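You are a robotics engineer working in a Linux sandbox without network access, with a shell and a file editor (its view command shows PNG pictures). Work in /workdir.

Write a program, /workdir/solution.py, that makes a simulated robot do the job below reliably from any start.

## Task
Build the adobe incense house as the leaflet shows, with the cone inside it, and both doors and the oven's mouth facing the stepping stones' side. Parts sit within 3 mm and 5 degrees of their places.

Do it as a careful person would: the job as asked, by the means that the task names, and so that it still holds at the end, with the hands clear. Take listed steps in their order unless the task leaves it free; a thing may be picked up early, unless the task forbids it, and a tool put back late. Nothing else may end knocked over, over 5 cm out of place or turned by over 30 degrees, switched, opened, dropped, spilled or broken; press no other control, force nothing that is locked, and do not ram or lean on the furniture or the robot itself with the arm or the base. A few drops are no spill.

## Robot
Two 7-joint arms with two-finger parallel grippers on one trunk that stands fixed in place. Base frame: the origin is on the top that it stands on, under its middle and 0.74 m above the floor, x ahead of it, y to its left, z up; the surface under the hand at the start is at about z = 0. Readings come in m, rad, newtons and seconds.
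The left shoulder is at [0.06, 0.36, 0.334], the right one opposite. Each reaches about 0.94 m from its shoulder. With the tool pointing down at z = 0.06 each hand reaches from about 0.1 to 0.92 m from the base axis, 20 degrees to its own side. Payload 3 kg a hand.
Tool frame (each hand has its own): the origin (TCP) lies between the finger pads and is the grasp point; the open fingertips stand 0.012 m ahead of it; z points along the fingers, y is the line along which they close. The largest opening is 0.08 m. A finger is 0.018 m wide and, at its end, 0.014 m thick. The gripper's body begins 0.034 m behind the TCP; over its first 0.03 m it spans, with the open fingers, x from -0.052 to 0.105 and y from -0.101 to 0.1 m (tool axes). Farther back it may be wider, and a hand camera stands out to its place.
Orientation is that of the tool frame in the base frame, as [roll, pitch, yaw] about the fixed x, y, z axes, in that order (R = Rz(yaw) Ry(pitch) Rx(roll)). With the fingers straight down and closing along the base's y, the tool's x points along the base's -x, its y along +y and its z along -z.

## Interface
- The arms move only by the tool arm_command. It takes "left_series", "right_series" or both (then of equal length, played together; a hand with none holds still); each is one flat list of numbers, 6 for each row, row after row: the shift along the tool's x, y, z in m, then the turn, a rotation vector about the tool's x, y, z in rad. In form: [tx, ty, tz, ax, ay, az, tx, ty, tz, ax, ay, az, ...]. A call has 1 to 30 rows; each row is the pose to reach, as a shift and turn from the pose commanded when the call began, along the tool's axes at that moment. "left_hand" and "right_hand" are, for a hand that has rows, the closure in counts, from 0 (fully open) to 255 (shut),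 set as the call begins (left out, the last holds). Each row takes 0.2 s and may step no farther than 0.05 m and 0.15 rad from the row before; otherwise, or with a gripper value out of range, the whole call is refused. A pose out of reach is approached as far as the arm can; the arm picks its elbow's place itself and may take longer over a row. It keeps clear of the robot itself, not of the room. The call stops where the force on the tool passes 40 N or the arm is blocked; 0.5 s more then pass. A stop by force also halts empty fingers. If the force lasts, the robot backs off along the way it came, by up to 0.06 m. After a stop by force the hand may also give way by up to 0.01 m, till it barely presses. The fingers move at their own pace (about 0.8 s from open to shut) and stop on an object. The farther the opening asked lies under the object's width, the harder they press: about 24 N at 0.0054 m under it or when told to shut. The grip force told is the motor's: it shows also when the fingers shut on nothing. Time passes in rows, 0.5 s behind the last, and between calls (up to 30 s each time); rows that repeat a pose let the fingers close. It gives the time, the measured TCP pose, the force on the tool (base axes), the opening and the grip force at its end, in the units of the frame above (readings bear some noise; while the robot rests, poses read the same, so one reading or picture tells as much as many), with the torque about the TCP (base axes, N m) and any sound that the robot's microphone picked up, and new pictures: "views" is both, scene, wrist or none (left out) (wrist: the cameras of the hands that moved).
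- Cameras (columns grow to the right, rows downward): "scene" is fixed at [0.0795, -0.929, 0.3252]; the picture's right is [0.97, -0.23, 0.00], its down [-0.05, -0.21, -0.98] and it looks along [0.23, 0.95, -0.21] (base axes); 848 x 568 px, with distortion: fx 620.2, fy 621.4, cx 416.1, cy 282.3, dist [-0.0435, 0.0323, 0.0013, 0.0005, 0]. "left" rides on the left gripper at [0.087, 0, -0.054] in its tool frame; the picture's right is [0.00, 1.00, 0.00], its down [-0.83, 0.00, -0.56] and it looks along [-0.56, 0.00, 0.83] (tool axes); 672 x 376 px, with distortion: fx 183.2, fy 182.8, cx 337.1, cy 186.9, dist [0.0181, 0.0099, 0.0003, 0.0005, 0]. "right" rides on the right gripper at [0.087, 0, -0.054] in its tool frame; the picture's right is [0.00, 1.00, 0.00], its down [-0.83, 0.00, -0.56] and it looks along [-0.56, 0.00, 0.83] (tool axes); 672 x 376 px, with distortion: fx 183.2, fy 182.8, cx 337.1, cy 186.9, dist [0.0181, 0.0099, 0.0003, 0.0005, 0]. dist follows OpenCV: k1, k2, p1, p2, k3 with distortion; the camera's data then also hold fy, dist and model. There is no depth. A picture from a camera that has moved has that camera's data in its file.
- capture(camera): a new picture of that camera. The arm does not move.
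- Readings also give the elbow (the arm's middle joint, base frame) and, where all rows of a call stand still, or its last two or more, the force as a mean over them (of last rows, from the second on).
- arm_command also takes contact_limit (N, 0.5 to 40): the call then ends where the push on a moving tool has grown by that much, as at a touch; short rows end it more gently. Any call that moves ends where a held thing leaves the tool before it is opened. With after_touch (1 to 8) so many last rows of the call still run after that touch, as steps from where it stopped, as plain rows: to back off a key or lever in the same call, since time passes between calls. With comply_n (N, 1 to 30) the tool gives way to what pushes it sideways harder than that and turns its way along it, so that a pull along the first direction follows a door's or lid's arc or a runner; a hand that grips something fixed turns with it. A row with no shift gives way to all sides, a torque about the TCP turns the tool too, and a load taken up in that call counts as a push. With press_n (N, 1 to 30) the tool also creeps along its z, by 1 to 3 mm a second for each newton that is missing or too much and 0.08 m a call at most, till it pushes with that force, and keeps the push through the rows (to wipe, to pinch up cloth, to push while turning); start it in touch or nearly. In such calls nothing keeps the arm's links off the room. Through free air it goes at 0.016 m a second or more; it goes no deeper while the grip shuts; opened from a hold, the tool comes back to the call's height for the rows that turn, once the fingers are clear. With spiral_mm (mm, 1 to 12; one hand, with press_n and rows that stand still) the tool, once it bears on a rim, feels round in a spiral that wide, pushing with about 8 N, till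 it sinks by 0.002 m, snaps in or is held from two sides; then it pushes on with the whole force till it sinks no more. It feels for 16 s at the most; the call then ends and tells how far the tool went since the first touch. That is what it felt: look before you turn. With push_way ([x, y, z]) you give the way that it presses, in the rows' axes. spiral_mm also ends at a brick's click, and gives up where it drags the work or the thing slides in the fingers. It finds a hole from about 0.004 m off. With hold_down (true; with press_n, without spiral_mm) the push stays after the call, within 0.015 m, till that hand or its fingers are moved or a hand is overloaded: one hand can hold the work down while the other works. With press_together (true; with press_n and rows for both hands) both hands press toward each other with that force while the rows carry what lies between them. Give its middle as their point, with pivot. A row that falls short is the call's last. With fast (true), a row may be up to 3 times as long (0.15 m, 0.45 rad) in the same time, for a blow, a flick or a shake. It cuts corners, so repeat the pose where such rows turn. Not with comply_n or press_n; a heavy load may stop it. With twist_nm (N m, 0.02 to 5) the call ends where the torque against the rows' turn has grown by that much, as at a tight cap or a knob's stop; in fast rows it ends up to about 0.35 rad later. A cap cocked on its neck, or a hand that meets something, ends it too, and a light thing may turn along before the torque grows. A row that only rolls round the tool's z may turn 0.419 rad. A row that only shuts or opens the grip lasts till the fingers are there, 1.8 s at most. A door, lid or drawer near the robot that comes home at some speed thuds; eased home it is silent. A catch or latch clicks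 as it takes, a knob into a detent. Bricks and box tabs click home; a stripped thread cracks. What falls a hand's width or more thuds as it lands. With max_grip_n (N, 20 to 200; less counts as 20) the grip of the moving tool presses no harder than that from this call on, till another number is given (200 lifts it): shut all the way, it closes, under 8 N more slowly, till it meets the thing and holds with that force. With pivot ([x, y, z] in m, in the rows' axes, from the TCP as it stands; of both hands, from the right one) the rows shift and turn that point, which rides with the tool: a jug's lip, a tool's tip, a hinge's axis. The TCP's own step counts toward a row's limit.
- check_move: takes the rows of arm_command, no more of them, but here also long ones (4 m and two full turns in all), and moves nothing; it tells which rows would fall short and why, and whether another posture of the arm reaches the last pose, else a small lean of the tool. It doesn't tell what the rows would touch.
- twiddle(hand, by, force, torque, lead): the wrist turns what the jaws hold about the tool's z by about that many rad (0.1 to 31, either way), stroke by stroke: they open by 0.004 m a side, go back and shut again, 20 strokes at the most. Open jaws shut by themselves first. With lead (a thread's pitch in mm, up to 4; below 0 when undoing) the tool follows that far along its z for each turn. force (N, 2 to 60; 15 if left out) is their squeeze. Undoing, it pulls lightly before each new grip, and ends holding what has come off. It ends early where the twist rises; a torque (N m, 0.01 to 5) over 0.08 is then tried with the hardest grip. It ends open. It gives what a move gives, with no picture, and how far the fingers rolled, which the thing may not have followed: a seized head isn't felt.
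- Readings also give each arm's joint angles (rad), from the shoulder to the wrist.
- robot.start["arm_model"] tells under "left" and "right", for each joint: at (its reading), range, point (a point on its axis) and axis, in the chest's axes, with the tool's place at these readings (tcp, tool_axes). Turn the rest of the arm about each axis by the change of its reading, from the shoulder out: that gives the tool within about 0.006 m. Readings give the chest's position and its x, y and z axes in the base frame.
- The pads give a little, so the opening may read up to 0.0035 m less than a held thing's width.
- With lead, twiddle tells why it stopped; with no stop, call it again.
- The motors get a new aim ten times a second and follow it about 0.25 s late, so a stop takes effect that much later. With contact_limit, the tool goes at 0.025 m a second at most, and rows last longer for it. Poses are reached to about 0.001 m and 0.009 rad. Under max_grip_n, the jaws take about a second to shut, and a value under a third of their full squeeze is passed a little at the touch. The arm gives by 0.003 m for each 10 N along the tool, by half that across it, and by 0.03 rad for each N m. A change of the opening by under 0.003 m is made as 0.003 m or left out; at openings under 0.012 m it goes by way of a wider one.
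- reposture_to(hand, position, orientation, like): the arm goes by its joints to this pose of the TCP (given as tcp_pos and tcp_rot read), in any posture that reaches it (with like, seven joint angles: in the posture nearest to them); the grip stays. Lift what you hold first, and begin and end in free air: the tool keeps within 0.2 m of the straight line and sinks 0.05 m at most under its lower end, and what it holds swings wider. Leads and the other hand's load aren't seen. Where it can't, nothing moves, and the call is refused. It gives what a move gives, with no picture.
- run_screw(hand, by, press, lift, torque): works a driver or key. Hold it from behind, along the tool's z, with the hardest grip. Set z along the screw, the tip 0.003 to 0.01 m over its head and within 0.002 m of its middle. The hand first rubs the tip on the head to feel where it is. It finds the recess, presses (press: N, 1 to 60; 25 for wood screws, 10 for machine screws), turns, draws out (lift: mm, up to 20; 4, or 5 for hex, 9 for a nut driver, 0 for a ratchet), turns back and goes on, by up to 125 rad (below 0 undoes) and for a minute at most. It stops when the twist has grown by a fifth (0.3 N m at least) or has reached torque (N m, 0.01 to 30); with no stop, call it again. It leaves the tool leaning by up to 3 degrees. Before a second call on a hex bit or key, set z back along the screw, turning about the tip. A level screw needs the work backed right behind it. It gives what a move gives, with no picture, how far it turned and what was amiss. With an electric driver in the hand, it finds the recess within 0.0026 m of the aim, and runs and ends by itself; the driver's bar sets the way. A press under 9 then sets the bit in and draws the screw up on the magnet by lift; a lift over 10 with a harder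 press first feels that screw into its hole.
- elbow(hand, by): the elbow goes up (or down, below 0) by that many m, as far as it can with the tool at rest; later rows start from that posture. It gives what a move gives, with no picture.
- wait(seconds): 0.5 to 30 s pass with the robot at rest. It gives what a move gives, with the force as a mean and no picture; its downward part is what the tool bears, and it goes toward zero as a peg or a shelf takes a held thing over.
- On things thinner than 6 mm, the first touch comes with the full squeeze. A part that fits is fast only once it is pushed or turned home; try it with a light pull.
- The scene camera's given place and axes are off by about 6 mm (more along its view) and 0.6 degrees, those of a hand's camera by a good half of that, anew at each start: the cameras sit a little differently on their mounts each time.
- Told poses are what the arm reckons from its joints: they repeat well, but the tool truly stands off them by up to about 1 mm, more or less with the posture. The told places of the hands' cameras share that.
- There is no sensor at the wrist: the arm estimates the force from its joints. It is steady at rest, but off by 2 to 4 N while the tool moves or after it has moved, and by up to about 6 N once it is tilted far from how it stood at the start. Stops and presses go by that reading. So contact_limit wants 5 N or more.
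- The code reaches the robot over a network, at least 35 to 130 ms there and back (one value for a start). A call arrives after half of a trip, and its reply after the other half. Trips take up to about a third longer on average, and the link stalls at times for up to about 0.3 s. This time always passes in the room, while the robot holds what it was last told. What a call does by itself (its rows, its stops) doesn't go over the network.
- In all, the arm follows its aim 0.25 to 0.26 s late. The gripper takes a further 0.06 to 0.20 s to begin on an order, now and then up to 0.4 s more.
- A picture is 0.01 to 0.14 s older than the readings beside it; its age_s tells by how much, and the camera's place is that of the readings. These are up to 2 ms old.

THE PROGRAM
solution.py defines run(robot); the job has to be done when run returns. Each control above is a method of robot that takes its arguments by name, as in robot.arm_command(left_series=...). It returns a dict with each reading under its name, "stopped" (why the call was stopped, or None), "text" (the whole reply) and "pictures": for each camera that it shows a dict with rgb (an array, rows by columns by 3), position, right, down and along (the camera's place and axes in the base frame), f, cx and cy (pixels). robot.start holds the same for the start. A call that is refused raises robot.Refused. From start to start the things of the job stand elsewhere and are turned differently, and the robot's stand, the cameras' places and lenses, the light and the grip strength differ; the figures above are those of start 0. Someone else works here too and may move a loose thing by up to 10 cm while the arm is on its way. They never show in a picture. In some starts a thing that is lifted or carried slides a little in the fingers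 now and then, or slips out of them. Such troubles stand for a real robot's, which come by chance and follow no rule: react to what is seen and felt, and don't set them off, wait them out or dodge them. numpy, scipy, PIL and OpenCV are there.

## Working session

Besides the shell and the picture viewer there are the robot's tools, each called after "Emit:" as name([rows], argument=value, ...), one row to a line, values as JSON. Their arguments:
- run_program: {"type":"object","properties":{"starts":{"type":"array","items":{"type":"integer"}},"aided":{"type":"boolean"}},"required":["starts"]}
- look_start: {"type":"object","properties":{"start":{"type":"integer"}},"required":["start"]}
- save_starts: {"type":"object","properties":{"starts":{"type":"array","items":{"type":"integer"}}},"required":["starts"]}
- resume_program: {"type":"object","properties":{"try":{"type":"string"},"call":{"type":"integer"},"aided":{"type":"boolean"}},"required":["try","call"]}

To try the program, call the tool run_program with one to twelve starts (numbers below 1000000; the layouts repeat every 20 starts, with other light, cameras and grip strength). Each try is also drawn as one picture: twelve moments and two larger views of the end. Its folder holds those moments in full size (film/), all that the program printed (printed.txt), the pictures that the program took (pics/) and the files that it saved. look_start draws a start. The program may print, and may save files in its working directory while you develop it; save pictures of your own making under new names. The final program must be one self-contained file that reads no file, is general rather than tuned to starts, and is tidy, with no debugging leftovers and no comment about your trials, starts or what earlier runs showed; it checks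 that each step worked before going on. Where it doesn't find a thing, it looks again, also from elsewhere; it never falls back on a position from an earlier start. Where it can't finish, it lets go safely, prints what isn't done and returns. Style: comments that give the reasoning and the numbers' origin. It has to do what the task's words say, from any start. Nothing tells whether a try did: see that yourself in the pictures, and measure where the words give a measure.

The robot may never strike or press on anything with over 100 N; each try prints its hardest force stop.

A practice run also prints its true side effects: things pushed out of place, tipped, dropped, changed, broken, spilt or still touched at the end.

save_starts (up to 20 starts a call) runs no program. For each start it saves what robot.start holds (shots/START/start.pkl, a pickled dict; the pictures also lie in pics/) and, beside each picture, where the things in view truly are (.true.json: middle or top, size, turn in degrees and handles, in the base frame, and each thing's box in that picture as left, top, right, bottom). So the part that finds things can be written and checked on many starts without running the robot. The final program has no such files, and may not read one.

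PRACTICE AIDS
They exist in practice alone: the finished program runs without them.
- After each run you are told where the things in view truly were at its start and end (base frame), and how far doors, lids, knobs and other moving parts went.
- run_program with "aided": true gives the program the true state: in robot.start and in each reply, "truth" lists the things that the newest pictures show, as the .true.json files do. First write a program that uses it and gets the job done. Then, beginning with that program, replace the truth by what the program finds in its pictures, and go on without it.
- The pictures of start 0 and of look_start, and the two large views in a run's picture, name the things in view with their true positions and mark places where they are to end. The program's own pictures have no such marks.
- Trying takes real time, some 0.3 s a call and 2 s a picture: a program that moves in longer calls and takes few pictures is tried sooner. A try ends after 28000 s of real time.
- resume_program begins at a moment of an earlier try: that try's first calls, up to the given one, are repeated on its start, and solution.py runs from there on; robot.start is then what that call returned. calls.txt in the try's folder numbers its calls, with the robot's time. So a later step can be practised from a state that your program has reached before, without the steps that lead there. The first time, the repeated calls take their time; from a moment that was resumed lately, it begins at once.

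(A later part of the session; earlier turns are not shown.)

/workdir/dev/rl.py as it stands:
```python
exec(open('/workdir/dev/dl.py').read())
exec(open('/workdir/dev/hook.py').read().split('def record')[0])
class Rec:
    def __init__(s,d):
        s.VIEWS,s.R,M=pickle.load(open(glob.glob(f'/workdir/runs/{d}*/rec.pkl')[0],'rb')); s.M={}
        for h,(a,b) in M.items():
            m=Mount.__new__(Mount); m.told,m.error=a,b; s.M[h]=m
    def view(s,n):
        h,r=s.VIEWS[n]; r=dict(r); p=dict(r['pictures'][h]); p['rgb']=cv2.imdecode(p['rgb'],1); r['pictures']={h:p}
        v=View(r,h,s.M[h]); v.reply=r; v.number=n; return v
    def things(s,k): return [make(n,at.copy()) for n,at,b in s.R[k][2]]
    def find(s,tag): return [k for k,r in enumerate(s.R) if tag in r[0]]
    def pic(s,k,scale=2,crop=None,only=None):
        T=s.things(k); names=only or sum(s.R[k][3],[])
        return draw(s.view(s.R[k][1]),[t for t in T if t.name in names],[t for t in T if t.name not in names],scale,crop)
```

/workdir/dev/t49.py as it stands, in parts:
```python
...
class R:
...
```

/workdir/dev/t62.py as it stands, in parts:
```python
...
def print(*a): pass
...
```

Emit:
run_program(starts=[120,121,123,124,126,127,128,129], aided=true)

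```text
start 120: the program ran to its end; ended at 1691 s after 979 calls; force stops 0; side effects: none; picture: runs/026_start120/film.png
truly, at the start (base frame, m): clay yard plinth middle [0.269, -0.019, 0.007], turned -92.0 degrees; door wall middle [0.305, 0.186, 0.042], turned -81.0 degrees; plain wall middle [0.348, 0.193, 0.042], turned -81.0 degrees; short wall middle [0.386, 0.236, 0.042], turned -81.0 degrees; short wall middle [0.397, 0.165, 0.042], turned -81.0 degrees; roof beam middle [0.235, -0.244, 0.019], turned 3.0 degrees; roof beam middle [0.237, -0.282, 0.019], turned 3.0 degrees; roof beam middle [0.239, -0.32, 0.019], turned 3.0 degrees; flat roof middle [0.502, -0.318, 0.011], turned -152.0 degrees; upper room middle [0.136, -0.136, 0.016], turned 35.0 degrees; incense holder middle [0.186, 0.329, 0.008], turned -169.0 degrees; incense cone middle [0.479, 0.198, 0.016], turned 120.0 degrees; dome oven middle [0.392, -0.132, 0.02], turned -114.0 degrees; clay cactus middle [0.411, 0.053, 0.034], turned 150.0 degrees; adobe house leaflet middle [0.581, -0.043, 0.133], turned -87.0 degrees; slotted drying block middle [0.348, 0.193, 0.008], turned -81.0 degrees
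truly, at the end (base frame, m): clay yard plinth middle [0.269, -0.019, 0.007], turned -92.0 degrees; door wall middle [0.251, 0.017, 0.041], turned -92.0 degrees; plain wall middle [0.317, 0.015, 0.041], turned -92.0 degrees; short wall middle [0.283, -0.034, 0.041], turned -2.0 degrees; short wall middle [0.286, 0.068, 0.041], turned -2.0 degrees; roof beam middle [0.285, 0.043, 0.059], turned -2.0 degrees; roof beam middle [0.283, -0.01, 0.059], turned 178.0 degrees; roof beam middle [0.285, 0.016, 0.059], turned -2.0 degrees; flat roof middle [0.284, 0.017, 0.074], turned -91.0 degrees; upper room middle [0.284, 0.034, 0.087], turned -92.0 degrees; chimney pot middle [0.288, -0.01, 0.084], turned 37.0 degrees; dome oven middle [0.237, -0.084, 0.027], turned -93.0 degrees; clay cactus middle [0.301, -0.088, 0.041], turned -92.0 degrees; extruder leaflet middle [0.584, -0.675, 0.133], turned -90.0 degrees; candle middle [0.297, 0.711, 0.04], turned -90.0 degrees; candle middle [0.297, 0.659, 0.04], turned -90.0 degrees
real 2432 cpu 228 seated 14 troubles ['the roof is no longer in its place.'] []

start 121: the program ran to its end; ended at 2085 s after 1217 calls; force stops 0; side effects: none; picture: runs/026_start121/film.png
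truly, at the start (base frame, m): clay yard plinth middle [0.277, 0.029, 0.007], turned 31.0 degrees; door wall middle [0.361, 0.235, 0.042], turned -90.0 degrees; plain wall middle [0.405, 0.235, 0.042], turned -90.0 degrees; short wall middle [0.449, 0.271, 0.042], turned -90.0 degrees; short wall middle [0.449, 0.199, 0.042], turned -90.0 degrees; roof beam middle [0.174, -0.15, 0.019], turned 30.0 degrees; roof beam middle [0.193, -0.182, 0.019], turned 30.0 degrees; roof beam middle [0.212, -0.215, 0.019], turned 30.0 degrees; flat roof middle [0.515, -0.305, 0.011], turned -92.0 degrees; upper room middle [0.417, 0.375, 0.016], turned 34.0 degrees; chimney pot middle [0.371, -0.157, 0.013], turned 161.0 degrees; incense holder middle [0.244, 0.258, 0.008], turned -85.0 degrees; incense cone middle [0.256, 0.187, 0.016], turned -19.0 degrees; dome oven middle [0.445, -0.168, 0.02], turned -54.0 degrees; clay cactus middle [0.312, -0.208, 0.034], turned 108.0 degrees; adobe house leaflet middle [0.639, 0.032, 0.133], turned -91.0 degrees
truly, at the end (base frame, m): clay yard plinth middle [0.277, 0.03, 0.007], turned 31.0 degrees; door wall middle [0.256, -0.005, 0.041], turned 31.0 degrees; plain wall middle [0.222, 0.052, 0.041], turned -149.0 degrees; short wall middle [0.283, 0.049, 0.041], turned -59.0 degrees; short wall middle [0.196, -0.003, 0.041], turned -59.0 degrees; roof beam middle [0.216, 0.009, 0.059], turned 121.0 degrees; roof beam middle [0.239, 0.023, 0.059], turned 121.0 degrees; roof beam middle [0.261, 0.037, 0.059], turned -59.0 degrees; flat roof middle [0.24, 0.023, 0.074], turned 30.0 degrees; upper room middle [0.224, 0.014, 0.087], turned 31.0 degrees; chimney pot middle [0.261, 0.04, 0.084], turned 160.0 degrees; dome oven middle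 [0.349, 0.038, 0.027], turned 30.0 degrees; clay cactus middle [0.318, 0.094, 0.041], turned 32.0 degrees; extruder leaflet middle [0.634, -0.625, 0.133], turned -90.0 degrees; screw block middle [0.46, -0.795, 0.018], turned -90.0 degrees; drilled painting block middle [0.275, 0.735, 0.009], turned -90.0 degrees
real 2905 cpu 296 seated 14 troubles ['the holder is not where it was seen.', 'the oven is not where it was seen.', 'the oven is not where it was seen.', 'the short wall is no longer in its place.'] []

start 123: the program ran to its end; ended at 1388 s after 856 calls; force stops 0; side effects: none; picture: runs/026_start123/film.png
truly, at the start (base frame, m): clay yard plinth middle [0.214, -0.023, 0.007], turned 86.0 degrees; door wall middle [0.383, 0.113, 0.042], turned -118.0 degrees; plain wall middle [0.422, 0.092, 0.042], turned -118.0 degrees; short wall middle [0.477, 0.104, 0.042], turned -118.0 degrees; short wall middle [0.444, 0.04, 0.042], turned -118.0 degrees; roof beam middle [0.226, -0.22, 0.019], turned -2.0 degrees; roof beam middle [0.225, -0.258, 0.019], turned -2.0 degrees; roof beam middle [0.224, -0.296, 0.019], turned -2.0 degrees; flat roof middle [0.367, -0.269, 0.011], turned 122.0 degrees; upper room middle [0.356, -0.063, 0.016], turned 116.0 degrees; chimney pot middle [0.241, 0.176, 0.013], turned -112.0 degrees; incense holder middle [0.125, 0.151, 0.008], turned -124.0 degrees; incense cone middle [0.312, 0.276, 0.016], turned -41.0 degrees; dome oven middle [0.475, -0.065, 0.02], turned -42.0 degrees; clay cactus middle [0.406, -0.161, 0.034], turned 39.0 degrees; adobe house leaflet middle [0.635, -0.114, 0.133], turned -89.0 degrees
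truly, at the end (base frame, m): clay yard plinth middle [0.214, -0.023, 0.007], turned 86.0 degrees; door wall middle [0.23, -0.06, 0.041], turned 86.0 degrees; plain wall middle [0.164, -0.055, 0.041], turned -94.0 degrees; short wall middle [0.201, -0.007, 0.041], turned 176.0 degrees; short wall middle [0.193, -0.108, 0.041], turned 176.0 degrees; roof beam middle [0.195, -0.084, 0.059], turned -4.0 degrees; roof beam middle [0.199, -0.031, 0.059], turned 176.0 degrees; roof beam middle [0.198, -0.057, 0.059], turned -4.0 degrees; flat roof middle [0.197, -0.059, 0.074], turned 86.0 degrees; upper room middle [0.196, -0.077, 0.087], turned 86.0 degrees; chimney pot middle [0.194, -0.032, 0.084], turned -116.0 degrees; incense holder middle [0.197, -0.058, 0.015], turned -133.0 degrees; dome oven middle [0.249, 0.041, 0.027], turned 87.0 degrees; clay cactus middle [0.185, 0.047, 0.041], turned 85.0 degrees; extruder leaflet middle [0.634, -0.725, 0.133], turned -90.0 degrees; candle middle [0.347, 0.661, 0.04], turned -90.0 degrees
real 2090 cpu 156 seated 14 troubles [] []

start 124: the program ran to its end; ended at 1434 s after 895 calls; force stops 0; side effects: none; picture: runs/026_start124/film.png
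truly, at the start (base frame, m): clay yard plinth middle [0.2, 0.029, 0.007], turned -97.0 degrees; door wall middle [0.336, 0.168, 0.042], turned -88.0 degrees; plain wall middle [0.38, 0.169, 0.042], turned -88.0 degrees; short wall middle [0.423, 0.207, 0.042], turned -88.0 degrees; short wall middle [0.425, 0.135, 0.042], turned -88.0 degrees; roof beam middle [0.171, -0.177, 0.019], turned -16.0 degrees; roof beam middle [0.161, -0.213, 0.019], turned -16.0 degrees; roof beam middle [0.15, -0.25, 0.019], turned -16.0 degrees; flat roof middle [0.367, 0.016, 0.011], turned -31.0 degrees; upper room middle [0.176, 0.192, 0.016], turned -132.0 degrees; chimney pot middle [0.118, 0.187, 0.013], turned 157.0 degrees; incense holder middle [0.329, -0.069, 0.008], turned 160.0 degrees; incense cone middle [0.429, 0.348, 0.016], turned 47.0 degrees; dome oven middle [0.356, -0.271, 0.02], turned 92.0 degrees; clay cactus middle [0.344, -0.166, 0.034], turned -8.0 degrees; adobe house leaflet middle [0.589, -0.005, 0.133], turned -90.0 degrees
truly, at the end (base frame, m): clay yard plinth middle [0.2, 0.029, 0.007], turned -97.0 degrees; door wall middle [0.185, 0.068, 0.041], turned -97.0 degrees; plain wall middle [0.251, 0.059, 0.041], turned -97.0 degrees; short wall middle [0.211, 0.012, 0.041], turned -7.0 degrees; short wall middle [0.224, 0.115, 0.041], turned -7.0 degrees; roof beam middle [0.222, 0.089, 0.059], turned -6.0 degrees; roof beam middle [0.215, 0.038, 0.059], turned -8.0 degrees; roof beam middle [0.218, 0.063, 0.059], turned -7.0 degrees; flat roof middle [0.217, 0.064, 0.074], turned -97.0 degrees; upper room middle [0.219, 0.082, 0.087], turned -98.0 degrees; chimney pot middle [0.217, 0.037, 0.084], turned 166.0 degrees; dome oven middle [0.162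, -0.033, 0.027], turned -98.0 degrees; clay cactus middle [0.226, -0.042, 0.041], turned -98.0 degrees; extruder leaflet middle [0.584, -0.625, 0.133], turned -90.0 degrees; screw block middle [0.41, -0.795, 0.018], turned -90.0 degrees; coil die middle [0.374, -0.46, 0.023], turned -90.0 degrees
real 2047 cpu 161 seated 14 troubles ['the board is not where it was seen.'] []

start 126: the program ran to its end; ended at 1329 s after 832 calls; force stops 0; side effects: none; picture: runs/026_start126/film.png
truly, at the start (base frame, m): clay yard plinth middle [0.318, 0.036, 0.007], turned -86.0 degrees; door wall middle [0.347, 0.234, 0.042], turned -86.0 degrees; plain wall middle [0.391, 0.237, 0.042], turned -86.0 degrees; short wall middle [0.433, 0.275, 0.042], turned -86.0 degrees; short wall middle [0.437, 0.203, 0.042], turned -86.0 degrees; roof beam middle [0.131, -0.159, 0.019], turned 36.0 degrees; roof beam middle [0.153, -0.19, 0.019], turned 36.0 degrees; roof beam middle [0.175, -0.221, 0.019], turned 36.0 degrees; flat roof middle [0.433, -0.206, 0.011], turned -171.0 degrees; upper room middle [0.201, 0.294, 0.016], turned -70.0 degrees; incense holder middle [0.442, 0.387, 0.008], turned 138.0 degrees; dome oven middle [0.438, 0.004, 0.02], turned -161.0 degrees; clay cactus middle [0.454, -0.137, 0.034], turned 150.0 degrees; adobe house leaflet middle [0.634, 0.02, 0.133], turned -90.0 degrees; extruder barrel middle [0.435, -0.37, 0.05], turned -90.0 degrees; slotted drying block middle [0.391, 0.237, 0.008], turned -86.0 degrees
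truly, at the end (base frame, m): clay yard plinth middle [0.318, 0.036, 0.007], turned -86.0 degrees; door wall middle [0.296, 0.07, 0.041], turned -86.0 degrees; plain wall middle [0.362, 0.074, 0.041], turned -86.0 degrees; short wall middle [0.333, 0.021, 0.041], turned -176.0 degrees; short wall middle [0.326, 0.123, 0.041], turned 4.0 degrees; roof beam middle [0.328, 0.099, 0.059], turned 4.0 degrees; roof beam middle [0.331, 0.046, 0.059], turned 4.0 degrees; roof beam middle [0.33, 0.072, 0.059], turned 4.0 degrees; flat roof middle [0.33, 0.073, 0.074], turned -86.0 degrees; upper room middle [0.328, 0.091, 0.087], turned -86.0 degrees; chimney pot middle [0.335, 0.046, 0.084], turned -46.0 degrees; dome oven middle [0.292, -0.033, 0.027], turned -87.0 degrees; clay cactus middle [0.357, -0.029, 0.041], turned -85.0 degrees; candle middle [0.347, 0.709, 0.04], turned -90.0 degrees; candle middle [0.347, 0.761, 0.04], turned -90.0 degrees; extruder leaflet middle [0.634, -0.625, 0.133], turned -90.0 degrees
real 1944 cpu 163 seated 14 troubles [] []

start 127: the program ran to its end; ended at 1693 s after 977 calls; force stops 0; side effects: none; picture: runs/026_start127/film.png
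truly, at the start (base frame, m): clay yard plinth middle [0.207, -0.045, 0.007], turned -6.0 degrees; door wall middle [0.301, 0.184, 0.042], turned -68.0 degrees; plain wall middle [0.342, 0.201, 0.042], turned -68.0 degrees; short wall middle [0.369, 0.25, 0.042], turned -68.0 degrees; short wall middle [0.396, 0.184, 0.042], turned -68.0 degrees; roof beam middle [0.174, -0.17, 0.019], turned 0.0 degrees; roof beam middle [0.174, -0.208, 0.019], turned 0.0 degrees; roof beam middle [0.174, -0.246, 0.019], turned 0.0 degrees; flat roof middle [0.417, -0.327, 0.011], turned 75.0 degrees; upper room middle [0.422, -0.225, 0.016], turned -27.0 degrees; chimney pot middle [0.363, -0.063, 0.013], turned -46.0 degrees; incense holder middle [0.141, 0.079, 0.008], turned 27.0 degrees; incense cone middle [0.341, 0.056, 0.016], turned -175.0 degrees; dome oven middle [0.362, -0.146, 0.02], turned -168.0 degrees; clay cactus middle [0.392, 0.035, 0.034], turned -14.0 degrees; adobe house leaflet middle [0.634, -0.08, 0.133], turned -90.0 degrees
truly, at the end (base frame, m): clay yard plinth middle [0.207, -0.045, 0.007], turned -6.0 degrees; door wall middle [0.169, -0.06, 0.041], turned -6.0 degrees; plain wall middle [0.176, 0.006, 0.041], turned -6.0 degrees; short wall middle [0.223, -0.032, 0.041], turned -96.0 degrees; short wall middle [0.122, -0.022, 0.041], turned -96.0 degrees; roof beam middle [0.173, -0.028, 0.059], turned 84.0 degrees; roof beam middle [0.147, -0.025, 0.059], turned 85.0 degrees; roof beam middle [0.199, -0.029, 0.059], turned 83.0 degrees; flat roof middle [0.172, -0.027, 0.074], turned -6.0 degrees; upper room middle [0.154, -0.024, 0.087], turned -6.0 degrees; chimney pot middle [0.2, -0.026, 0.084], turned -65.0 degrees; dome oven middle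 [0.269, -0.081, 0.027], turned -7.0 degrees; clay cactus middle [0.278, -0.018, 0.041], turned -4.0 degrees; extruder leaflet middle [0.634, -0.725, 0.133], turned -90.0 degrees; candle middle [0.347, 0.661, 0.04], turned -90.0 degrees; candle middle [0.347, 0.609, 0.04], turned -90.0 degrees
real 2424 cpu 210 seated 14 troubles ['the left arm stopped: stopped in row 6 (left hand): the held thing left the tool; the commanded pose is now the measured one.'] []

start 128: the program ran to its end; ended at 1005 s after 609 calls; force stops 0; side effects: none; picture: runs/026_start128/film.png
truly, at the start (base frame, m): clay yard plinth middle [0.276, -0.017, 0.007], turned 19.0 degrees; door wall middle [0.268, 0.274, 0.042], turned -99.0 degrees; plain wall middle [0.312, 0.268, 0.042], turned -99.0 degrees; short wall middle [0.361, 0.297, 0.042], turned -99.0 degrees; short wall middle [0.35, 0.226, 0.042], turned -99.0 degrees; roof beam middle [0.297, -0.174, 0.019], turned 5.0 degrees; roof beam middle [0.3, -0.211, 0.019], turned 5.0 degrees; roof beam middle [0.304, -0.249, 0.019], turned 5.0 degrees; flat roof middle [0.449, -0.169, 0.011], turned -102.0 degrees; upper room middle [0.241, 0.149, 0.016], turned 0.0 degrees; chimney pot middle [0.469, -0.079, 0.013], turned -24.0 degrees; incense holder middle [0.336, 0.426, 0.008], turned -77.0 degrees; incense cone middle [0.429, 0.247, 0.016], turned -131.0 degrees; dome oven middle [0.446, 0.102, 0.02], turned -125.0 degrees; clay cactus middle [0.088, -0.151, 0.034], turned 44.0 degrees; adobe house leaflet middle [0.617, -0.047, 0.133], turned -84.0 degrees
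truly, at the end (base frame, m): clay yard plinth middle [0.276, -0.017, 0.007], turned 19.0 degrees; door wall middle [0.235, 0.28, 0.015], turned -98.0 degrees; plain wall middle [0.312, 0.268, 0.042], turned -99.0 degrees; short wall middle [0.361, 0.297, 0.042], turned -99.0 degrees; short wall middle [0.35, 0.226, 0.042], turned -99.0 degrees; roof beam middle [0.297, -0.174, 0.019], turned 5.0 degrees; roof beam middle [0.3, -0.211, 0.019], turned 5.0 degrees; roof beam middle [0.304, -0.249, 0.019], turned 5.0 degrees; flat roof middle [0.449, -0.169, 0.011], turned -102.0 degrees; upper room middle [0.241, 0.149, 0.016], turned 0.0 degrees; chimney pot middle [0.469, -0.079, 0.013], turned -24.0 degrees; incense holder middle [0.237, -0.016, 0.015], turned -68.0 degrees; incense cone middle [0.237, -0.016, 0.031], turned -131.0 degrees; dome oven middle [0.446, 0.102, 0.02], turned -125.0 degrees; clay cactus middle [0.088, -0.151, 0.034], turned 44.0 degrees; candle middle [0.347, 0.709, 0.04], turned -90.0 degrees
real 1348 cpu 157 seated 2 troubles ["the holder is out of the left arm's reach.", 'the right arm stopped: stopped in row 5 (right hand): the held thing left the tool; the commanded pose is now the measured one.', 'no arm can take the door wall where it is.', 'no arm can take the door wall where it is.', 'no arm can take the door wall where it is.', 'no arm can take the door wall where it is.'] ['Not done: door wall, plain wall, left wall, right wall, left beam, right beam, m']

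start 129: the program ran to its end; ended at 1293 s after 771 calls; force stops 0; side effects: none; picture: runs/026_start129/film.png
truly, at the start (base frame, m): clay yard plinth middle [0.263, -0.086, 0.007], turned -70.0 degrees; door wall middle [0.385, 0.151, 0.042], turned -69.0 degrees; plain wall middle [0.426, 0.166, 0.042], turned -69.0 degrees; short wall middle [0.455, 0.216, 0.042], turned -69.0 degrees; short wall middle [0.48, 0.148, 0.042], turned -69.0 degrees; roof beam middle [0.301, -0.249, 0.019], turned -4.0 degrees; roof beam middle [0.299, -0.287, 0.019], turned -4.0 degrees; roof beam middle [0.296, -0.325, 0.019], turned -4.0 degrees; flat roof middle [0.434, -0.166, 0.011], turned 149.0 degrees; upper room middle [0.282, 0.214, 0.016], turned -48.0 degrees; chimney pot middle [0.31, 0.135, 0.013], turned 35.0 degrees; incense holder middle [0.41, -0.075, 0.008], turned -61.0 degrees; incense cone middle [0.46, -0.023, 0.016], turned -139.0 degrees; dome oven middle [0.324, -0.386, 0.02], turned -170.0 degrees; clay cactus middle [0.438, -0.274, 0.034], turned 38.0 degrees; slotted drying block middle [0.426, 0.166, 0.008], turned -69.0 degrees
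truly, at the end (base frame, m): clay yard plinth middle [0.263, -0.086, 0.007], turned -70.0 degrees; door wall middle [0.233, -0.059, 0.041], turned -70.0 degrees; plain wall middle [0.294, -0.036, 0.041], turned -69.0 degrees; short wall middle [0.245, 0.0, 0.041], turned -159.0 degrees; roof beam middle [0.253, -0.023, 0.059], turned 20.0 degrees; roof beam middle [0.272, -0.072, 0.059], turned 21.0 degrees; roof beam middle [0.264, -0.047, 0.059], turned 21.0 degrees; flat roof middle [0.264, -0.047, 0.074], turned -70.0 degrees; upper room middle [0.258, -0.029, 0.087], turned -70.0 degrees; dome oven middle [0.258, -0.158, 0.027], turned -69.0 degrees; clay cactus middle [0.319, -0.137, 0.041], turned -70.0 degrees; extruder leaflet middle [0.634, -0.725, 0.133], turned -90.0 degrees; candle middle [0.347, 0.609, 0.04], turned -90.0 degrees; coil die middle [0.424, -0.56, 0.023], turned -90.0 degrees; star die middle [0.36, -0.56, 0.023], turned -90.0 degrees; screw block middle [0.46, -0.895, 0.018], turned -90.0 degrees
real 1799 cpu 137 seated 14 troubles [] []
```

```bash
cd /workdir && export OMP_NUM_THREADS=1; python3 dev/tl.py 026_start128 "door wall" | tail -8; grep -n "Looking again" -A14 runs/026_start128/log.txt | grep -v "shown\|posture" | cut -c1-200 | sed -n 14,60p; sed -n '1,/^def plan_look/p' src/g_plan.py
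```

```text
1 line 0 arm_command door wall (0.268, 0.274, 0.042) -99.0 0
235 line 113 arm_command door wall (0.268, 0.274, 0.054) -99.0 0
236 line 113 arm_command door wall (0.235, 0.28, 0.015) -98.0 109
158-== door wall 604.0
159:Looking again: no arm can take the door wall where it is.
160-== door wall 604.0
171-== door wall 669.4
172:Looking again: no arm can take the door wall where it is.
173-== door wall 669.4
184-== door wall 736.2
185:Looking again: no arm can take the door wall where it is.
186-== door wall 736.2
197-== door wall 801.5
198:Looking again: no arm can take the door wall where it is.
199-== door wall 801.5
210-== door wall 868.1
211:Looking again: no arm can take the door wall where it is.
212-== door wall 868.1
223-== door wall 934.1
224:Looking again: no arm can take the door wall where it is.
225-== door wall 934.1
236-Not done: door wall, plain wall, left wall, right wall, left beam, right beam, middle beam, flat roof, upper room, chimney pot, dome oven, cactus.


# ----------------------------------------------------------------------------
# Planning: grasps, clearances and routes
# ----------------------------------------------------------------------------

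def in_corridor(at, farthest):
    """The stance, moved out from the arms' feet and the mast, and back to `farthest` from the leaflets."""
    nearest = 0.35 - 0.18 * min(((abs(at[1]) - 0.36) / 0.3) ** 2, 1)
    return stance(np.clip(at[0], nearest, farthest), *at[1:])


# A finger may brush a beam, which has bevelled edges and play in its notches.
BEAM_CORE = Shape([block((-52, 52), (-3, 3), (0, 10), "timber")])


class Obstacles:
    """Fixed things, the robot's own body and the table, to measure clearances against."""

    def __init__(self, things):
        self.solids = [(apply(thing.at, piece.points), piece.planes @ inverse(thing.at)) for thing in things + KEEP_OUT
                       for piece in (BEAM_CORE if thing.name == "beam" else thing.shape).pieces]
        self.low = np.array([points.min(0) for points, _ in self.solids])
        self.high = np.array([points.max(0) for points, _ in self.solids])

    def gap(self, things, least=20 * MM, table=True):
        """The least clearance of some things, up to `least`. Face planes give a safe lower bound."""
        for thing in things:
            for piece in thing.shape.pieces:
                points = apply(thing.at, piece.points)
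                if table:
                    least = min(least, points[:, 2].min())
                apart = np.maximum(self.low - points.max(0), points.min(0) - self.high).max(1)
                for number in np.nonzero(apart < least)[0]:
                    other_points, other_planes = self.solids[number]
                    planes = piece.planes @ inverse(thing.at)
                    least = min(least, max(apart[number],
                                           ((points @ other_planes[:, :3].T).min(0) + other_planes[:, 3]).max(),
                                           ((other_points @ planes[:, :3].T).min(0) + planes[:, 3]).max()))
        return least

    def hand_gap(self, at, opening, load=None):
        """The clearance of a whole hand, and of its load (a thing in the tool's frame)."""
        tool = tool_at(at)
        carried = [load.moved(tool @ load.at)] if load else []
        return self.gap(hand_things(tool, opening) + [Thing("hand", FITTINGS, tool)] + carried)

    def crowding(self, at, opening, along_fingers=False, part=None, finger_margin=1 * MM):
        """The cost of coming down to a stance: 0 with room to spare, infinite with none.

        The fingers may touch the part, the rest of the hand may not."""
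        finger_gap, hand_gap = 4 * MM, 16 * MM
        for rise in (0, 0.012, 0.03, 0.055, 0.085):
            tool = tool_at(raised(at, at[2] + rise, along_fingers))
            palm, *fingers = hand_things(tool, opening)
            rest = [palm, Thing("hand", FITTINGS, tool)]
            finger_gap, hand_gap = self.gap(fingers, finger_gap), self.gap(rest, hand_gap)
            if part and not rise:
                hand_gap = Obstacles([part]).gap(rest, hand_gap)
            if finger_gap < finger_margin or hand_gap < 4 * MM:
                return np.inf
        return (4 * MM - finger_gap) / (1.5 * MM) + (16 * MM - hand_gap) / (4 * MM)

    def routes(self, start, end, opening, load=None):
        """Clear ways up, across and down again, lowest first."""
        needed = max(0.8 * min(self.hand_gap(at, opening, load) for at in (start, end)), 3 * MM)
        # At 0.18 m a carried wall clears the house; at 0.34 m it clears the leaflets.
        for height, farthest, slanting in itertools.product((0.18, 0.25, 0.34), (1.0, 0.36), (True, False)):
            first, last = raised(start, height), raised(end, height)
            way = [in_corridor(at, farthest) for at in [first] + steps_along(first, [last], 0.15, 1.2)]
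            if slanting and np.allclose([way[0], way[-1]], [first, last]):
                continue
            if not slanting:
                way = [first] + way + [last]
            checked = steps_along(start, way + [end], 0.02, 0.15) if slanting else steps_along(first, way, 0.02, 0.15)
            if all(self.hand_gap(at, opening, load) > needed for at in checked):
                way = [start] + way + [end]
                yield [at for before, at in zip(way, way[1:]) if not np.allclose(before, at)] or [end]


OPEN_TABLE = Obstacles([])


class Grasp:
    """The tool's pose in a part's frame, the width held, and the openings before and after."""

    def __init__(self, tool, width, wide, loose, cost, along_fingers, exact=False, turning=False):
        self.tool, self.cost = tool, cost
        self.width, self.wide, self.loose = width * MM, wide * MM, loose * MM
        self.along_fingers = along_fingers  # The way that the hand comes and goes; otherwise straight down and up.
        self.exact = exact  # It keeps the part well enough in place to set it into a seat.
        self.turning = turning  # It serves to turn a fallen part over.

    def hover(self, at):
        """The stance for a first look: fingertips above every loose part, and well above this stance."""
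        return raised(at, max(0.11, at[2] + 0.045), self.along_fingers)

    def lifted_clear(self, at, load):
        """The stance in which the lift ends. A fallen part goes straight up, out of whatever it lies among."""
        if self.turning:
            return at + (0.085 - load.moved(tool_at(at) @ load.at).points[:, 2].min()).clip(0.03) * RISE
        return self.hover(at)


def upright_grasp(kind, x, floor, heading, pitch, width, spare, cost):
    # The finger's end is 12 mm ahead of the tool's origin and reaches 9.3 mm to each side.
    tip = 12 * np.array([abs(np.sin(pitch)), np.cos(pitch)]) + 9.3 * np.array([np.cos(pitch), abs(np.sin(pitch))])
    # At a beam's end the fingers reach no farther in than upright ones would. Laid far over, they reach just
    # past the part's middle, which keeps the hand off what it leans away from; a round part may creep out then.
    laid_over = not -40 * DEG < pitch < 28 * DEG
    reach = 9.3 if abs(x) > 40 else 6.5 if laid_over else tip[0]
    back = np.sign(pitch) * (tip[0] - reach)
    tool = tool_at(stance((x - back * np.cos(heading)) * MM, -back * np.sin(heading) * MM, (floor + tip[1]) * MM, heading, pitch))
    # Between two beams there is room only for the least step that the jaws can make.
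    return Grasp(tool, width, width + 2 * spare, width + (3.3 if spare < 6 else 6), cost,
                 abs(pitch) > 20 * DEG and "wall" not in kind, exact=not (laid_over and kind in SEEM_ROUND))


ANY_WAY, TWO_WAYS, CROSSWAYS = range(0, 360, 15), (0, 180), (90, 270)
# A pad may lie right across the oven's mouth, but not on one edge of it.
OVEN_WAYS = [angle for angle in ANY_WAY if angle % 180 not in (15, 165)]
WALL_HOLDS = [(0, 37, TWO_WAYS, 10, 6, 0), (0, 52, TWO_WAYS, 10, 6, 3)]
# Where to hold each part: x, height of the fingertips, headings, width, the spare room for each finger on the
# way down (mm, degrees), and a cost. The free holds keep the fingertips a millimetre or more above the rim of
# the part's seat; the dear ones are for getting a part out of a tight spot.
HOLDS = {
    "holder": [(0, 8.5, ANY_WAY, 32.2, 10, 0), (0, 3.5, ANY_WAY, 32.2, 5, 4)],
    "cone": [(0, 10, ANY_WAY, 14.6, 10, 0), (0, 4, ANY_WAY, 14.6, 5, 4)],
    "door wall": WALL_HOLDS,
    "plain wall": WALL_HOLDS,
    "short wall": WALL_HOLDS + [(0, 45, CROSSWAYS, 54, 5, 4)],
    # Beside a short wall there is no room for a finger, but the beams' ends stand out of the house.
    # A beam that points away from the camera is mostly hidden by the fingers.
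    "beam": [(0, 2.5, TWO_WAYS, 10, 5, 0), (49, 1, [0], 10, 5, 0), (-49, 1, [180], 10, 5, 0),
             (49, 1, [180], 10, 5, 2), (-49, 1, [0], 10, 5, 2), (0, 2.5, TWO_WAYS, 10, 1.7, 6)],
    "roof": [(BLOCK_AT[0], 10.5, range(0, 360, 90), 18, 8, 0), (0, 1.5, TWO_WAYS, 54, 6, 4)],
    "room": [(0, 12.5, CROSSWAYS, 42, 10, 0), (0, 21.5, TWO_WAYS, 36, 10, 0), (0, 21.5, CROSSWAYS, 42, 5, 2)],
    "chimney": [(0, 7, ANY_WAY, 22.2, 10, 0), (0, 18, ANY_WAY, 21.4, 5, 3)],
    "oven": [(0, 9.5, OVEN_WAYS, 41.8, 10, 0), (0, 16, OVEN_WAYS, 41.8, 5, 3)],
    "cactus": [(0, 42, TWO_WAYS, 13, 10, 0), (0, 60, range(0, 360, 30), 13, 6, 5)],
}
# The steepest pitches are for parts close to an arm's foot. Negative ones tip the camera up, out of the way.
GRASPS = {kind: [upright_grasp(kind, x, floor, heading * DEG, pitch * DEG, width, spare, cost)
                 for x, floor, headings, width, spare, cost in holds
                 for heading in headings for pitch in (0, -6, 6, -12, 12, -18, 18, -24, 24, 30, -36, 36, -45, -53)]
          for kind, holds in HOLDS.items()}

RADIAL = list(circle(0, 0, 0, 1, 24)[:-1])
LONG_WALL_PINCHES = [([Z], 60.7, (-46, 46), 0, 36.4), ([Z], 66.7, (-13, 13), 0, 33.4),
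                     ([Y], 10, (-46, -13, 13, 46), 0, (16, 36, 57))]
# Where a fallen part can be pinched: closing lines, width, and the x, y and z of points between the pads (mm).
PINCHES = {
    "holder": [(RADIAL[:12], 32.2, 0, 0, (5, 8, 11)), ([Z], 15.8, (-12, 12), 0, 8)],
    "cone": [(RADIAL[:12], 14.6, 0, 0, (7, 11, 14.5))],
    "door wall": LONG_WALL_PINCHES,
    "plain wall": LONG_WALL_PINCHES,
    "short wall": [([X], 54, 0, 0, (16, 36, 57)), ([Z], 66.7, 0, 0, 33.4), ([Y], 10, (-17, 0, 17), 0, (16, 36, 57))],
    "beam": [([Y, Z], 10, (-45, -25, 0, 25, 45), 0, 5)],
    "roof": [([Y], 54, (-37, 0, 37), 0, 3.3), ([Z], 6.6, (-38, 5, 38), (-20, 20), 3.3), ([X, Y], 18, -18, 0, 15)],
    "room": [([X], 42, 0, (-9, 0, 9), (8, 16, 24)), ([Y], 36, (-12, 0, 12), 0, (8, 16, 24)),
             ([Z], 32.5, (-14, 14), (-10, 10), 16.3)],
    "chimney": [(RADIAL[:12], 22.2, 0, 0, (7, 12, 17))],
    "oven": [(RADIAL[:12], 41.8, 0, 0, (8, 13, 17))],
    "cactus": [([X], 33, 0, 0, 46), ([Y], 13, 0, 0, (42, 58)), (RADIAL[:12], 25.8, 0, 0, 12), (RADIAL[3:10], 13, 0, 0, 62)],
}
# Where such a point may lie on the pad (the tool's x and z in mm), and a cost: near its corner it may work loose.
PAD_SPOTS = [(0, 3, 0), (0, 8, 0.5), (5, 7.5, 1.5), (-5, 7.5, 1.5), (6.5, 9.3, 3), (-6.5, 9.3, 3)]
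LONG_WALL_RESTS = [([Z], 0, 0), ([X, -X], 1, 0), ([Y, -Y], 2, 20)]
# How a part can rest: which of its axes may point up, how many quarter turns that is from upright, and
# the tilt (degrees) from which it settles so, at about 60 % of its tipping angle. The roof cannot stand
# on edge, so it is leaned over and let down.
RESTS = {
    "holder": [([Z], 0, 36), (RADIAL, 1, 14), ([-Z], 2, 36)],
    "cone": [([Z], 0, 20), (RADIAL, 1, 20)],
    "door wall": LONG_WALL_RESTS,
    "plain wall": LONG_WALL_RESTS,
    "short wall": [([Z], 0, 0), ([X, -X], 1, 0), ([Y, -Y], 1, 20)],
    "beam": [([Y, -Y, Z, -Z], 0, 10)],
    "roof": [([Z], 0, 75), ([-Z], 2, 20)],
    "room": [([Z], 0, 26), ([X, -X, Y, -Y], 1, 22), ([-Z], 2, 26)],
    "chimney": [([Z], 0, 24), (RADIAL, 1, 26), ([-Z], 2, 22)],
    "oven": [([Z], 0, 30), (RADIAL, 1, 10)],
    "cactus": [([Z], 0, 16), ([Y, -Y], 1, 20)],
}


def releases(part, hold, opening):
    """The two best (cost, pose over the origin) in which a part can be let go on a table, with the tool at `hold`."""
    found = []
    for ups, turns_left, slack in RESTS[part.name]:
        for down in -np.array(ups) @ hold[:3, :3]:
            resting = np.arctan2(down[0], down[2])
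            for share in (0, 0.5, 0.75, 1) if slack else [0]:
                pitch = np.sign(resting) * max(abs(resting) - share * slack * DEG, 0)
                if abs(down[1]) < 0.1 and abs(pitch) < 60 * DEG:
                    load = part.moved(tool_at(stance(0, 0, 0, 0, pitch)) @ inverse(hold))
                    at = stance(0.5, 0, -load.points[:, 2].min(), 0, pitch)
                    cost = 30 * turns_left + 3 * share + OPEN_TABLE.crowding(at, opening, True, finger_margin=0.5 * MM) / 2
                    found.append((cost, pose((*-load.centre[:2], at[2])) @ load.at))
    return sorted((option for option in found if option[0] < np.inf), key=lambda option: option[0])[:2]


def turning_grasps(part):
    """Grasps for a part that lies anyhow, with the hand swung about each closing line that is level enough."""
    for lines, width, *places in PINCHES[part.name]:
        lines = np.array(lines) @ part.at[:3, :3].T
        lines = lines[np.abs(lines[:, 2]) < min(np.abs(lines[:, 2]).min() + 0.1, 0.8)]
        points = apply(part.at, np.array(list(itertools.product(*map(np.atleast_1d, places)))) * MM)
        for line, swing in itertools.product(np.vstack([lines, -lines]), (0, -15, 15, -27, 27, -36, 36, -45, 45, -50, -55)):
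            tool = tool_at(stance(0, 0, 0, np.arctan2(-line[0], line[1]), 0, np.arcsin(line[2]))) @ pose(turn=Y * swing * DEG)
            for point, (x, z, cost) in itertools.product(points, PAD_SPOTS):
                tool[:3, 3] = point - tool[:3, :3] @ (x * MM, 0, z * MM)
                # Far from its middle a part hangs heavily on the pads' friction.
                yield Grasp(inverse(part.at) @ tool, width, min(width + 14, 80), min(width + 12, 80),
                            cost + np.linalg.norm(point - part.centre) / (30 * MM), True, turning=True)


def pick_options(arms, part, obstacles, grasps=None):
    """(cost, arm, grasp, stance) for each way to take the part where it stands."""
    options = []
    for grasp in grasps or (GRASPS[part.name] if part.upright else turning_grasps(part)):
        stances = [(arm, arm.stance_for(part.at @ grasp.tool)) for arm in arms]
        strains = [max(arm.strain(at), arm.strain(grasp.hover(at))) for arm, at in stances]
        if min(strains) < np.inf:
            cost = grasp.cost + obstacles.crowding(stances[0][1], grasp.wide, grasp.along_fingers, part)
            if grasp.turning and cost < np.inf:
                cost += min((release[0] for release in releases(part, grasp.tool, grasp.loose)), default=np.inf)
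            options += [(cost + strain, arm, grasp, at) for strain, (arm, at) in zip(strains, stances)]
    return [option for option in options if option[0] < np.inf]


class Placing:
    """The costs of setting a part down at any of some goals, each given as (own cost, pose)."""

    def __init__(self, goals, obstacles):
        self.goals, self.obstacles, self.known = goals, obstacles, {}

    def options(self, arm, part, grasp, hold):
        """(cost, the part's pose, stance) for an arm whose tool is at `hold` in the part's frame."""
        attitudes = releases(part, hold, grasp.loose) if grasp.turning else [(0, np.eye(4))]
        for (own_cost, goal), (release_cost, attitude) in itertools.product(self.goals, attitudes):
            tool = goal @ attitude @ hold
            # For a round part many holds and goals come to the same tool pose.
            key = arm.hand, grasp.loose, (tool.round(4) + 0.0).tobytes()
                at = arm.stance_for(tool)
                cost = max(arm.strain(at), arm.strain(raised(at, at[2] + 0.06, grasp.turning)))
                if cost < np.inf:
                    cost += self.obstacles.crowding(at, grasp.loose, grasp.turning, finger_margin=0.5 * MM)
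                self.known[key] = cost, at
            cost, at = self.known[key]
            if cost < np.inf:
                yield own_cost + release_cost + cost, goal @ attitude, at


def spots_aside(arms, part, world):
    """Goals on open table. For the part that is next to be placed, the cost of taking it on from there counts too."""
    spots, seat = world.free_spots(part), next(iter(world.open_seats()), None)
    if not (seat and seat.kind == part.name and part.upright):
        return spots
    obstacles = Obstacles(world.apart_from([part]))
    placing = Placing(world.goals(seat), obstacles)
    holds = sorted(((cost, arm, grasp) for arm in arms for grasp in GRASPS[part.name] if grasp.exact
                    for cost, _, _ in placing.options(arm, part, grasp, grasp.tool)), key=lambda hold: hold[0] + hold[2].cost)
    return [(cost + 2 * min([20] + [more + pick[0] for more, arm, grasp in holds[:30]
                                    for pick in pick_options([arm], part.moved(spot), obstacles, [grasp])]), spot)
            for cost, spot in spots]


class Attempts:
    """Options by rising cost. One that proves out of reach makes those with like stances dearer."""

    def __init__(self, costs, limit):
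        self.costs, self.limit = np.array(costs, float), limit

    def __iter__(self):
        for _ in range(self.limit):
            if np.isfinite(self.costs).any():
                self.last = self.costs.argmin()
                self.costs[self.last] = np.inf
                yield self.last

    def shun(self, arms, stances, hopeless=True):
        share = np.array([arm is arms[self.last] for arm in arms]) * likeness(np.array(stances), stances[self.last])
        self.costs += np.where(hopeless & (share > 0.9999), np.inf, 2 * share)


def plan_transfer(arms, parts, goals, world, exact=False):
    """The part, arm, grasp and route to it, such that the arm can then also set it on one of the goals."""
    placing = Placing(goals, Obstacles(world.apart_from(parts if len(parts) == 1 else [])))
    obstacles = {part: Obstacles(world.apart_from([part])) for part in parts}
    picks = [(*option, part) for part in parts for option in pick_options(arms, part, obstacles[part]) if option[2].exact >= exact]
    # Where there are many goals, one of the cheapest holds will suit one of them.
    options = [(cost + more + abs(place[3] - pick[3]) / np.pi, part, arm, grasp, pick, place)
               for cost, arm, grasp, pick, part in sorted(picks, key=lambda option: option[0])[:6000 // max(len(goals), 1)]
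               for more, _, place in placing.options(arm, part, grasp, grasp.tool)]
    if not options:
        return None
    costs, _, users, _, picks, places = zip(*options)
    attempts, approaches = Attempts(costs, 70), {}
    for number in attempts:
        cost, part, arm, grasp, pick, place = options[number]
        load, lift = part.moved(inverse(grasp.tool)), pick + part.lift * RISE
        top = grasp.lifted_clear(lift, load)
        if (part, arm, grasp) not in approaches:
            way = next(obstacles[part].routes(arm.stance, grasp.hover(pick), grasp.wide), None)
            leaving = [load.moved(tool_at(at) @ load.at) for at in steps_along(lift, [top], 8 * MM, 1)]
            # A fallen part may rub along what it has been leaning on.
            clear = way and obstacles[part].gap(leaving) > (-3 if grasp.turning else 1) * MM
            approaches[part, arm, grasp] = way if clear and arm.can_follow(way + [pick, lift, top]) else None
        way = approaches[part, arm, grasp]
        if not way:
            attempts.shun(users, picks)
            continue
        onward = next(obstacles[part].routes(top, over_place(load, place, world), grasp.width, load), None)
        if onward and arm.can_follow(way + onward + [place]):
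            print("  plan", part.name, arm.hand, f"cost {cost:.1f}", show(pick), show(place), len(way), len(onward), f"{onward[-2][2]:.2f}")  # DEV
            return part, arm, grasp, way
        attempts.shun(users, places, hopeless=False)
    return None


def over_place(load, place, world):
    """The stance for a first look at a place: with the load above the whole house, which may have been moved."""
    foot = load.moved(tool_at(place) @ load.at).points[:, 2].min()
    top = max(item.points[:, 2].max() for item in world.group(world.plinth))
    return place + max(top - foot + 12 * MM, 45 * MM) * RISE


def plan_look(arms, point, side, eyes, floor, world, hiding=()):
```

```bash
cd /workdir && export OMP_NUM_THREADS=1; sed -n 113,160p runs/026_start128/log.txt | grep -v "posture" | cut -c1-220; cat dev/sp.py; cat dev/t49.py; python3 -c "
exec(open('/workdir/dev/rl.py').read())
r=Rec('026_start128'); print(len(r.VIEWS), [(x[0],x[1]) for x in r.R[-4:]])"
```

```text
     held 0.98 [0.1 -0.1 -0.1 0.0 0.0 -0.0]
      call 236 arm_command stopped in row 5 (right hand): the held thing left the tool; the commanded pose is now the measured one []
Looking again: the right arm stopped: stopped in row 5 (right hand): the held thing left the tool; the commanded pose is now the measured one.
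== door wall 401.0
The door wall has slipped out of the fingers.
  search door wall 0.19 [231.2 277.2 -0.0 0.0 0.0 81.5]
     shown plain wall 380 0.93
     shown short wall 162 0.94
     shown short wall 149 0.95
     shown beam 197 0.91
     shown beam 198 0.95
     shown beam 203 0.98
     shown holder 47 1.00
     shown cone 34 1.00
     spot door wall 0.86 0.241 0.277
  look plan left cost 18.7 [248.9 271.4 129.2 -220.0 20.0 -0.0]
  look plan left cost 15.7 [250.6 277.8 129.2 -180.0 20.0 0.0]
  look plan left cost 20.0 [286.2 315.9 189.2 -140.0 20.0 0.0]
  look plan right cost 14.7 [228.6 205.2 156.1 80.0 0.0 0.0]
  look plan right cost 12.2 [257.2 282.6 131.1 20.0 0.0 0.0]
     shown plain wall 616 0.88
     shown short wall 128 0.90
     shown short wall 91 0.96
     shown room 218 0.64
     alikes door wall 431/0.86/109 429/0.86/109 428/0.86/109 108/0.64/107 84/0.64/110 83/0.64/110 18/0.46/69 -62/0.44/69
  identify [241.0 277.0 0.0 0.0 0.0 0.0] | door wall 431 0.86 [265.9 275.6 26.7 78.2 -90.5 -64.1]
  registered door wall [265.9 275.6 26.4 78.2 -90.5 -64.1] None False
== door wall 530.6
Looking again: no arm can take the door wall where it is.
== door wall 530.6
     shown plain wall 388 0.93
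     shown short wall 153 0.95
     shown short wall 160 0.94
     shown beam 193 0.92
     shown beam 195 0.93
     shown beam 202 0.97
     shown holder 48 1.00
     shown cone 35 0.97
== door wall 604.0
Looking again: no arm can take the door wall where it is.
== door wall 604.0
exec(open('/workdir/dev/rl.py').read())
r=Rec(sys.argv[1]); ims=[]
crop=eval(os.environ.get('CROP','(520,440)')); sc=float(os.environ.get('SC',2))
for n in sys.argv[2:]:
    raw=n.endswith('r'); n=int(n.rstrip('r')); ks=[k for k,x in enumerate(r.R) if x[1]==n]
    if ks and not raw: ims.append(r.pic(ks[-1],sc,crop))
    else:
        im=draw(r.view(n),[],[],sc); c=eval(os.environ.get('AT','(336,250)'))
        ims.append(cv2.getRectSubPix(im,crop,(c[0]*sc,c[1]*sc)))
sheet(ims,min(len(ims),int(os.environ.get('COLS',3))))
# offline turning plans: each kind in each rest on open table
exec(open('/workdir/dev/dl.py').read())
exec(open('/workdir/dev/hook.py').read().split('def record')[0])
exec(open('/workdir/dev/plan_dry.py').read())
class R:
    class Refused(Exception): pass
    def check_move(s,**k): return {}
LAY=pickle.load(open('dev/layouts.pkl','rb')); st=int(sys.argv[1]); rnd=np.random.default_rng(st)
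r=R(); r.start=pickle.load(open(f'shots/{st}/start.pkl','rb')); arms=[Arm(r,h) for h in SIDE]
for a in arms:
    t=tool_at(a.home); a.reply=dict(a.reply); a.reply[a.hand+'_tcp_pos']=t[:3,3]; a.reply[a.hand+'_tcp_rot']=Rotation.from_matrix(t[:3,:3]).as_euler('xyz')
def rest_on(part,up,at):
    # settle on the hull face nearest to this attitude
    P=part.shape.points; H=ConvexHull(P); d=-np.array(up,float); c=part.shape.bulk.mean(0)
    for _ in range(300):
        low=P[(P@d).argmax()]; arm=(low-c); arm-=d*(arm@d); d=unit(d-0.01*unit(arm)*min(1,np.linalg.norm(arm)/0.002))
    n=H.equations[(H.equations[:,:3]@d).argmax(),:3]
    R_=Rotation.align_vectors([-Z],[n])[0].as_rotvec(); T=at@pose(turn=R_)@pose(-part.shape.centre)
    return lifted(T,-part.moved(T).points[:,2].min())
CASES=[('holder',Y),('holder',-Z),('cone',Y),('chimney',Y),('chimney',-Z),('oven',Y),('oven',-Z+0.1*Y),('cactus',Y),('room',X),('room',Y),('room',-Z),('roof',-Z),('short wall',Y),('short wall',X),('plain wall',Y),('door wall',-Y),('door wall',X)]
for kind,up in CASES:
    if sys.argv[2:] and kind not in sys.argv[2:]: continue
    w=dry(r,LAY[st],arms,True); part=w.loose(kind)[0]; part.base=None; part.found=False
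    spot=w.free_spots(part)[rnd.integers(36)][1]@flat_pose(0,0,rnd.uniform(0,1)); part.at=at_rest(part.moved(rest_on(part,up,spot)),[]); part.found=True
    print('==',kind,up,'tilt',round(tilt_of(part.at)/DEG),show(part.at))
    for step in range(4):
        if part.upright: break
        t0=time.time(); goals=w.free_spots(part); p=plan_transfer(arms,[part],goals,w)
        if not p: print('  NO PLAN',len(pick_options(arms,part,Obstacles(w.apart_from([part]))))); break
        o=min(Placing(goals,Obstacles(w.apart_from([part]))).options(p[1],part,p[2],p[2].tool),key=lambda o:o[0])
        upv=o[1][2,:3]; best=max((u for ups,_,_ in RESTS[kind] for u in ups),key=lambda u:u@upv)
        print('    hold',show(p[2].tool),'w',p[2].width*1000,'released up',np.round(upv,2).tolist(),f'{time.time()-t0:.0f}s',flush=True)
        c=apply(o[1],part.shape.centre); T=pose(c,Rotation.align_vectors([Z],[o[1][:3,:3]@best])[0].as_rotvec())@pose(-c)@o[1]
        part.at=at_rest(part.moved(lifted(T,-part.moved(T).points[:,2].min())),[])
151 [('seated', 45), ('measure door wall', 46), ('measure door wall', 47), ('measure door wall', 48)]
```

```bash
cd /workdir && export OMP_NUM_THREADS=1; CROP="(620,440)" AT="(336,200)" python3 dev/sp.py 026_start128 62r 63r 65r 66r; cat dev/plan_dry.py | head -30; sed -n '/^def make_long_wall/,/^def /p;/^def make_wall/,/^def /p' src/c_shapes.py; sed -n 1,30p src/c_shapes.py; grep -n "KEEP_OUT\|^BODY" -A4 src/c_shapes.py
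```

```text
def dry(robot, T, arms, only=None):
    w = World(); S = scene(T)
    for it in w.items:
        m = [t for t in S if t.name == it.name]
        if m: it.at = m[0].at; it.found = True; S.remove(m[0])
    w.is_bare = lambda views, part, at: at[1] > -0.27
    if only: return w
    def stage(parts, seat):
        goals = spots_aside(arms, parts[0], w); p = plan_transfer(arms, parts, goals, w)
        if p:
            o = min(Placing(goals, Obstacles(w.apart_from([p[0]]))).options(p[1], p[0], p[2], p[2].tool), key=lambda o: o[0]); p[0].at = o[1]
        return p
    for seat in SEATS:
        parts = w.loose(seat.kind); t0 = time.time()
        if not parts: print("  missing", seat.kind); w.seated[seat.name] = make(seat.kind, w.goal(seat)); continue
        p = plan_transfer(arms, parts, w.goals(seat), w, True)
        if not p:
            print("  NO DIRECT PLAN", seat.name, round(time.time() - t0))
            p = stage(parts, seat)
            if not p: print("  NO PLAN AT ALL", seat.name, len(pick_options(arms, parts[0], Obstacles(w.apart_from(parts[:1])))))
            else:
                p = plan_transfer(arms, parts, w.goals(seat), w, True)
                if not p: print("  NO SECOND PLAN", seat.name)
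        part = p[0] if p else parts[0]
        part.at = w.goal(seat); part.base = w.plinth; w.seated[seat.name] = part
def make_long_wall(half_tab, panels=(), openings=()):
    """A wall on a 6 mm tab, with three notches for the beams."""
    pieces = [block((-56, 56), (-5, 5), (6, 47), "adobe", 1.8), block((-half_tab, half_tab), (-5, 5), (0, 12), "adobe", 0.5)]
    pieces += [block(xs, (-5, 5), (36, 66.7), "adobe", 1.8) for xs in ((-56, -31.8), (-20.5, -5.7), (5.7, 20.5), (31.8, 56))]
    return Shape(pieces + [piece for piece, _ in panels], [rim for _, rim in panels] + list(openings))


def make_room():
# ----------------------------------------------------------------------------
# The kit. Sizes (mm) are measured on the parts. Each part's frame has its origin under
# its middle and its axes as they lie in the finished house: x along the plinth toward
# the oven's end, -y toward the stepping stones.
# ----------------------------------------------------------------------------

HOUSE_AT, OVEN_AT, CACTUS_AT = (-36, 14), (66, -30), (68, 34)
STONES = [(-60.5, -37), (-52, -49), (-35, -55.7), (-17, -54.7), (1.5, -51.7), (19.5, -53.7)]
BLOCK_AT, SPIGOT_AT = (-18, 0), (27, 4)


def rod(start, end, radius, colour):
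    ball = np.vstack([circle(0, 0, radius * np.sin(a), radius * np.cos(a), 12) for a in np.linspace(-1.3, 1.3, 6)])
    return Piece(np.vstack([ball + start, ball + end]), colour)


def teal_panel(xs, zs, y):
    """A painted door or window, standing 1 mm out of a front face."""
    rim = [(xs[a], y - 1, zs[b]) for a, b in ((0, 0), (1, 0), (1, 1), (0, 1), (0, 0))]
    return block(xs, (y - 1, y + 1), zs, "teal"), Mark(rim, (0, -1, 0), "adobe")


def make_plinth():
    x, y = HOUSE_AT
    rims = [rectangle(x, y - 33, 14, 71.6, 11.6), rectangle(x, y + 33, 14, 51.6, 11.6),
            rectangle(x - 51, y, 14, 11.6, 31.6), rectangle(x + 51, y, 14, 11.6, 31.6),
            circle(x, y, 14, 16.8), circle(*OVEN_AT, 14, 21.8), circle(*CACTUS_AT, 14, 13.8)]
    stones = [turned([(6, 13), (6, 14.3)], "tile", *at, sides=12) for at in STONES]
    return Shape([block((-105, 105), (-68, 68), (0, 14), "sand", 2)] + stones,
                 [Mark(rim, Z, "sand") for rim in rims])
121:BODY = [MAST] + [Thing("robot", ARM_FOOT, flat_pose(*at)) for at in SHOULDER.values()]
122-# The controller keeps a hand about 30 mm off the arms' feet and shoulders.
123-ARM_SPACE = Shape([turned([(92, 0), (92, 160)], "robot", sides=24), turned([(92, 160), (118, 260), (118, 400)], "robot", sides=16)])
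124:KEEP_OUT = [MAST] + [Thing("robot", ARM_SPACE, flat_pose(*at)) for at in SHOULDER.values()]
125-
126-
127-def hand_things(tool, opening):
128-    """The palm and the two fingers."""
```

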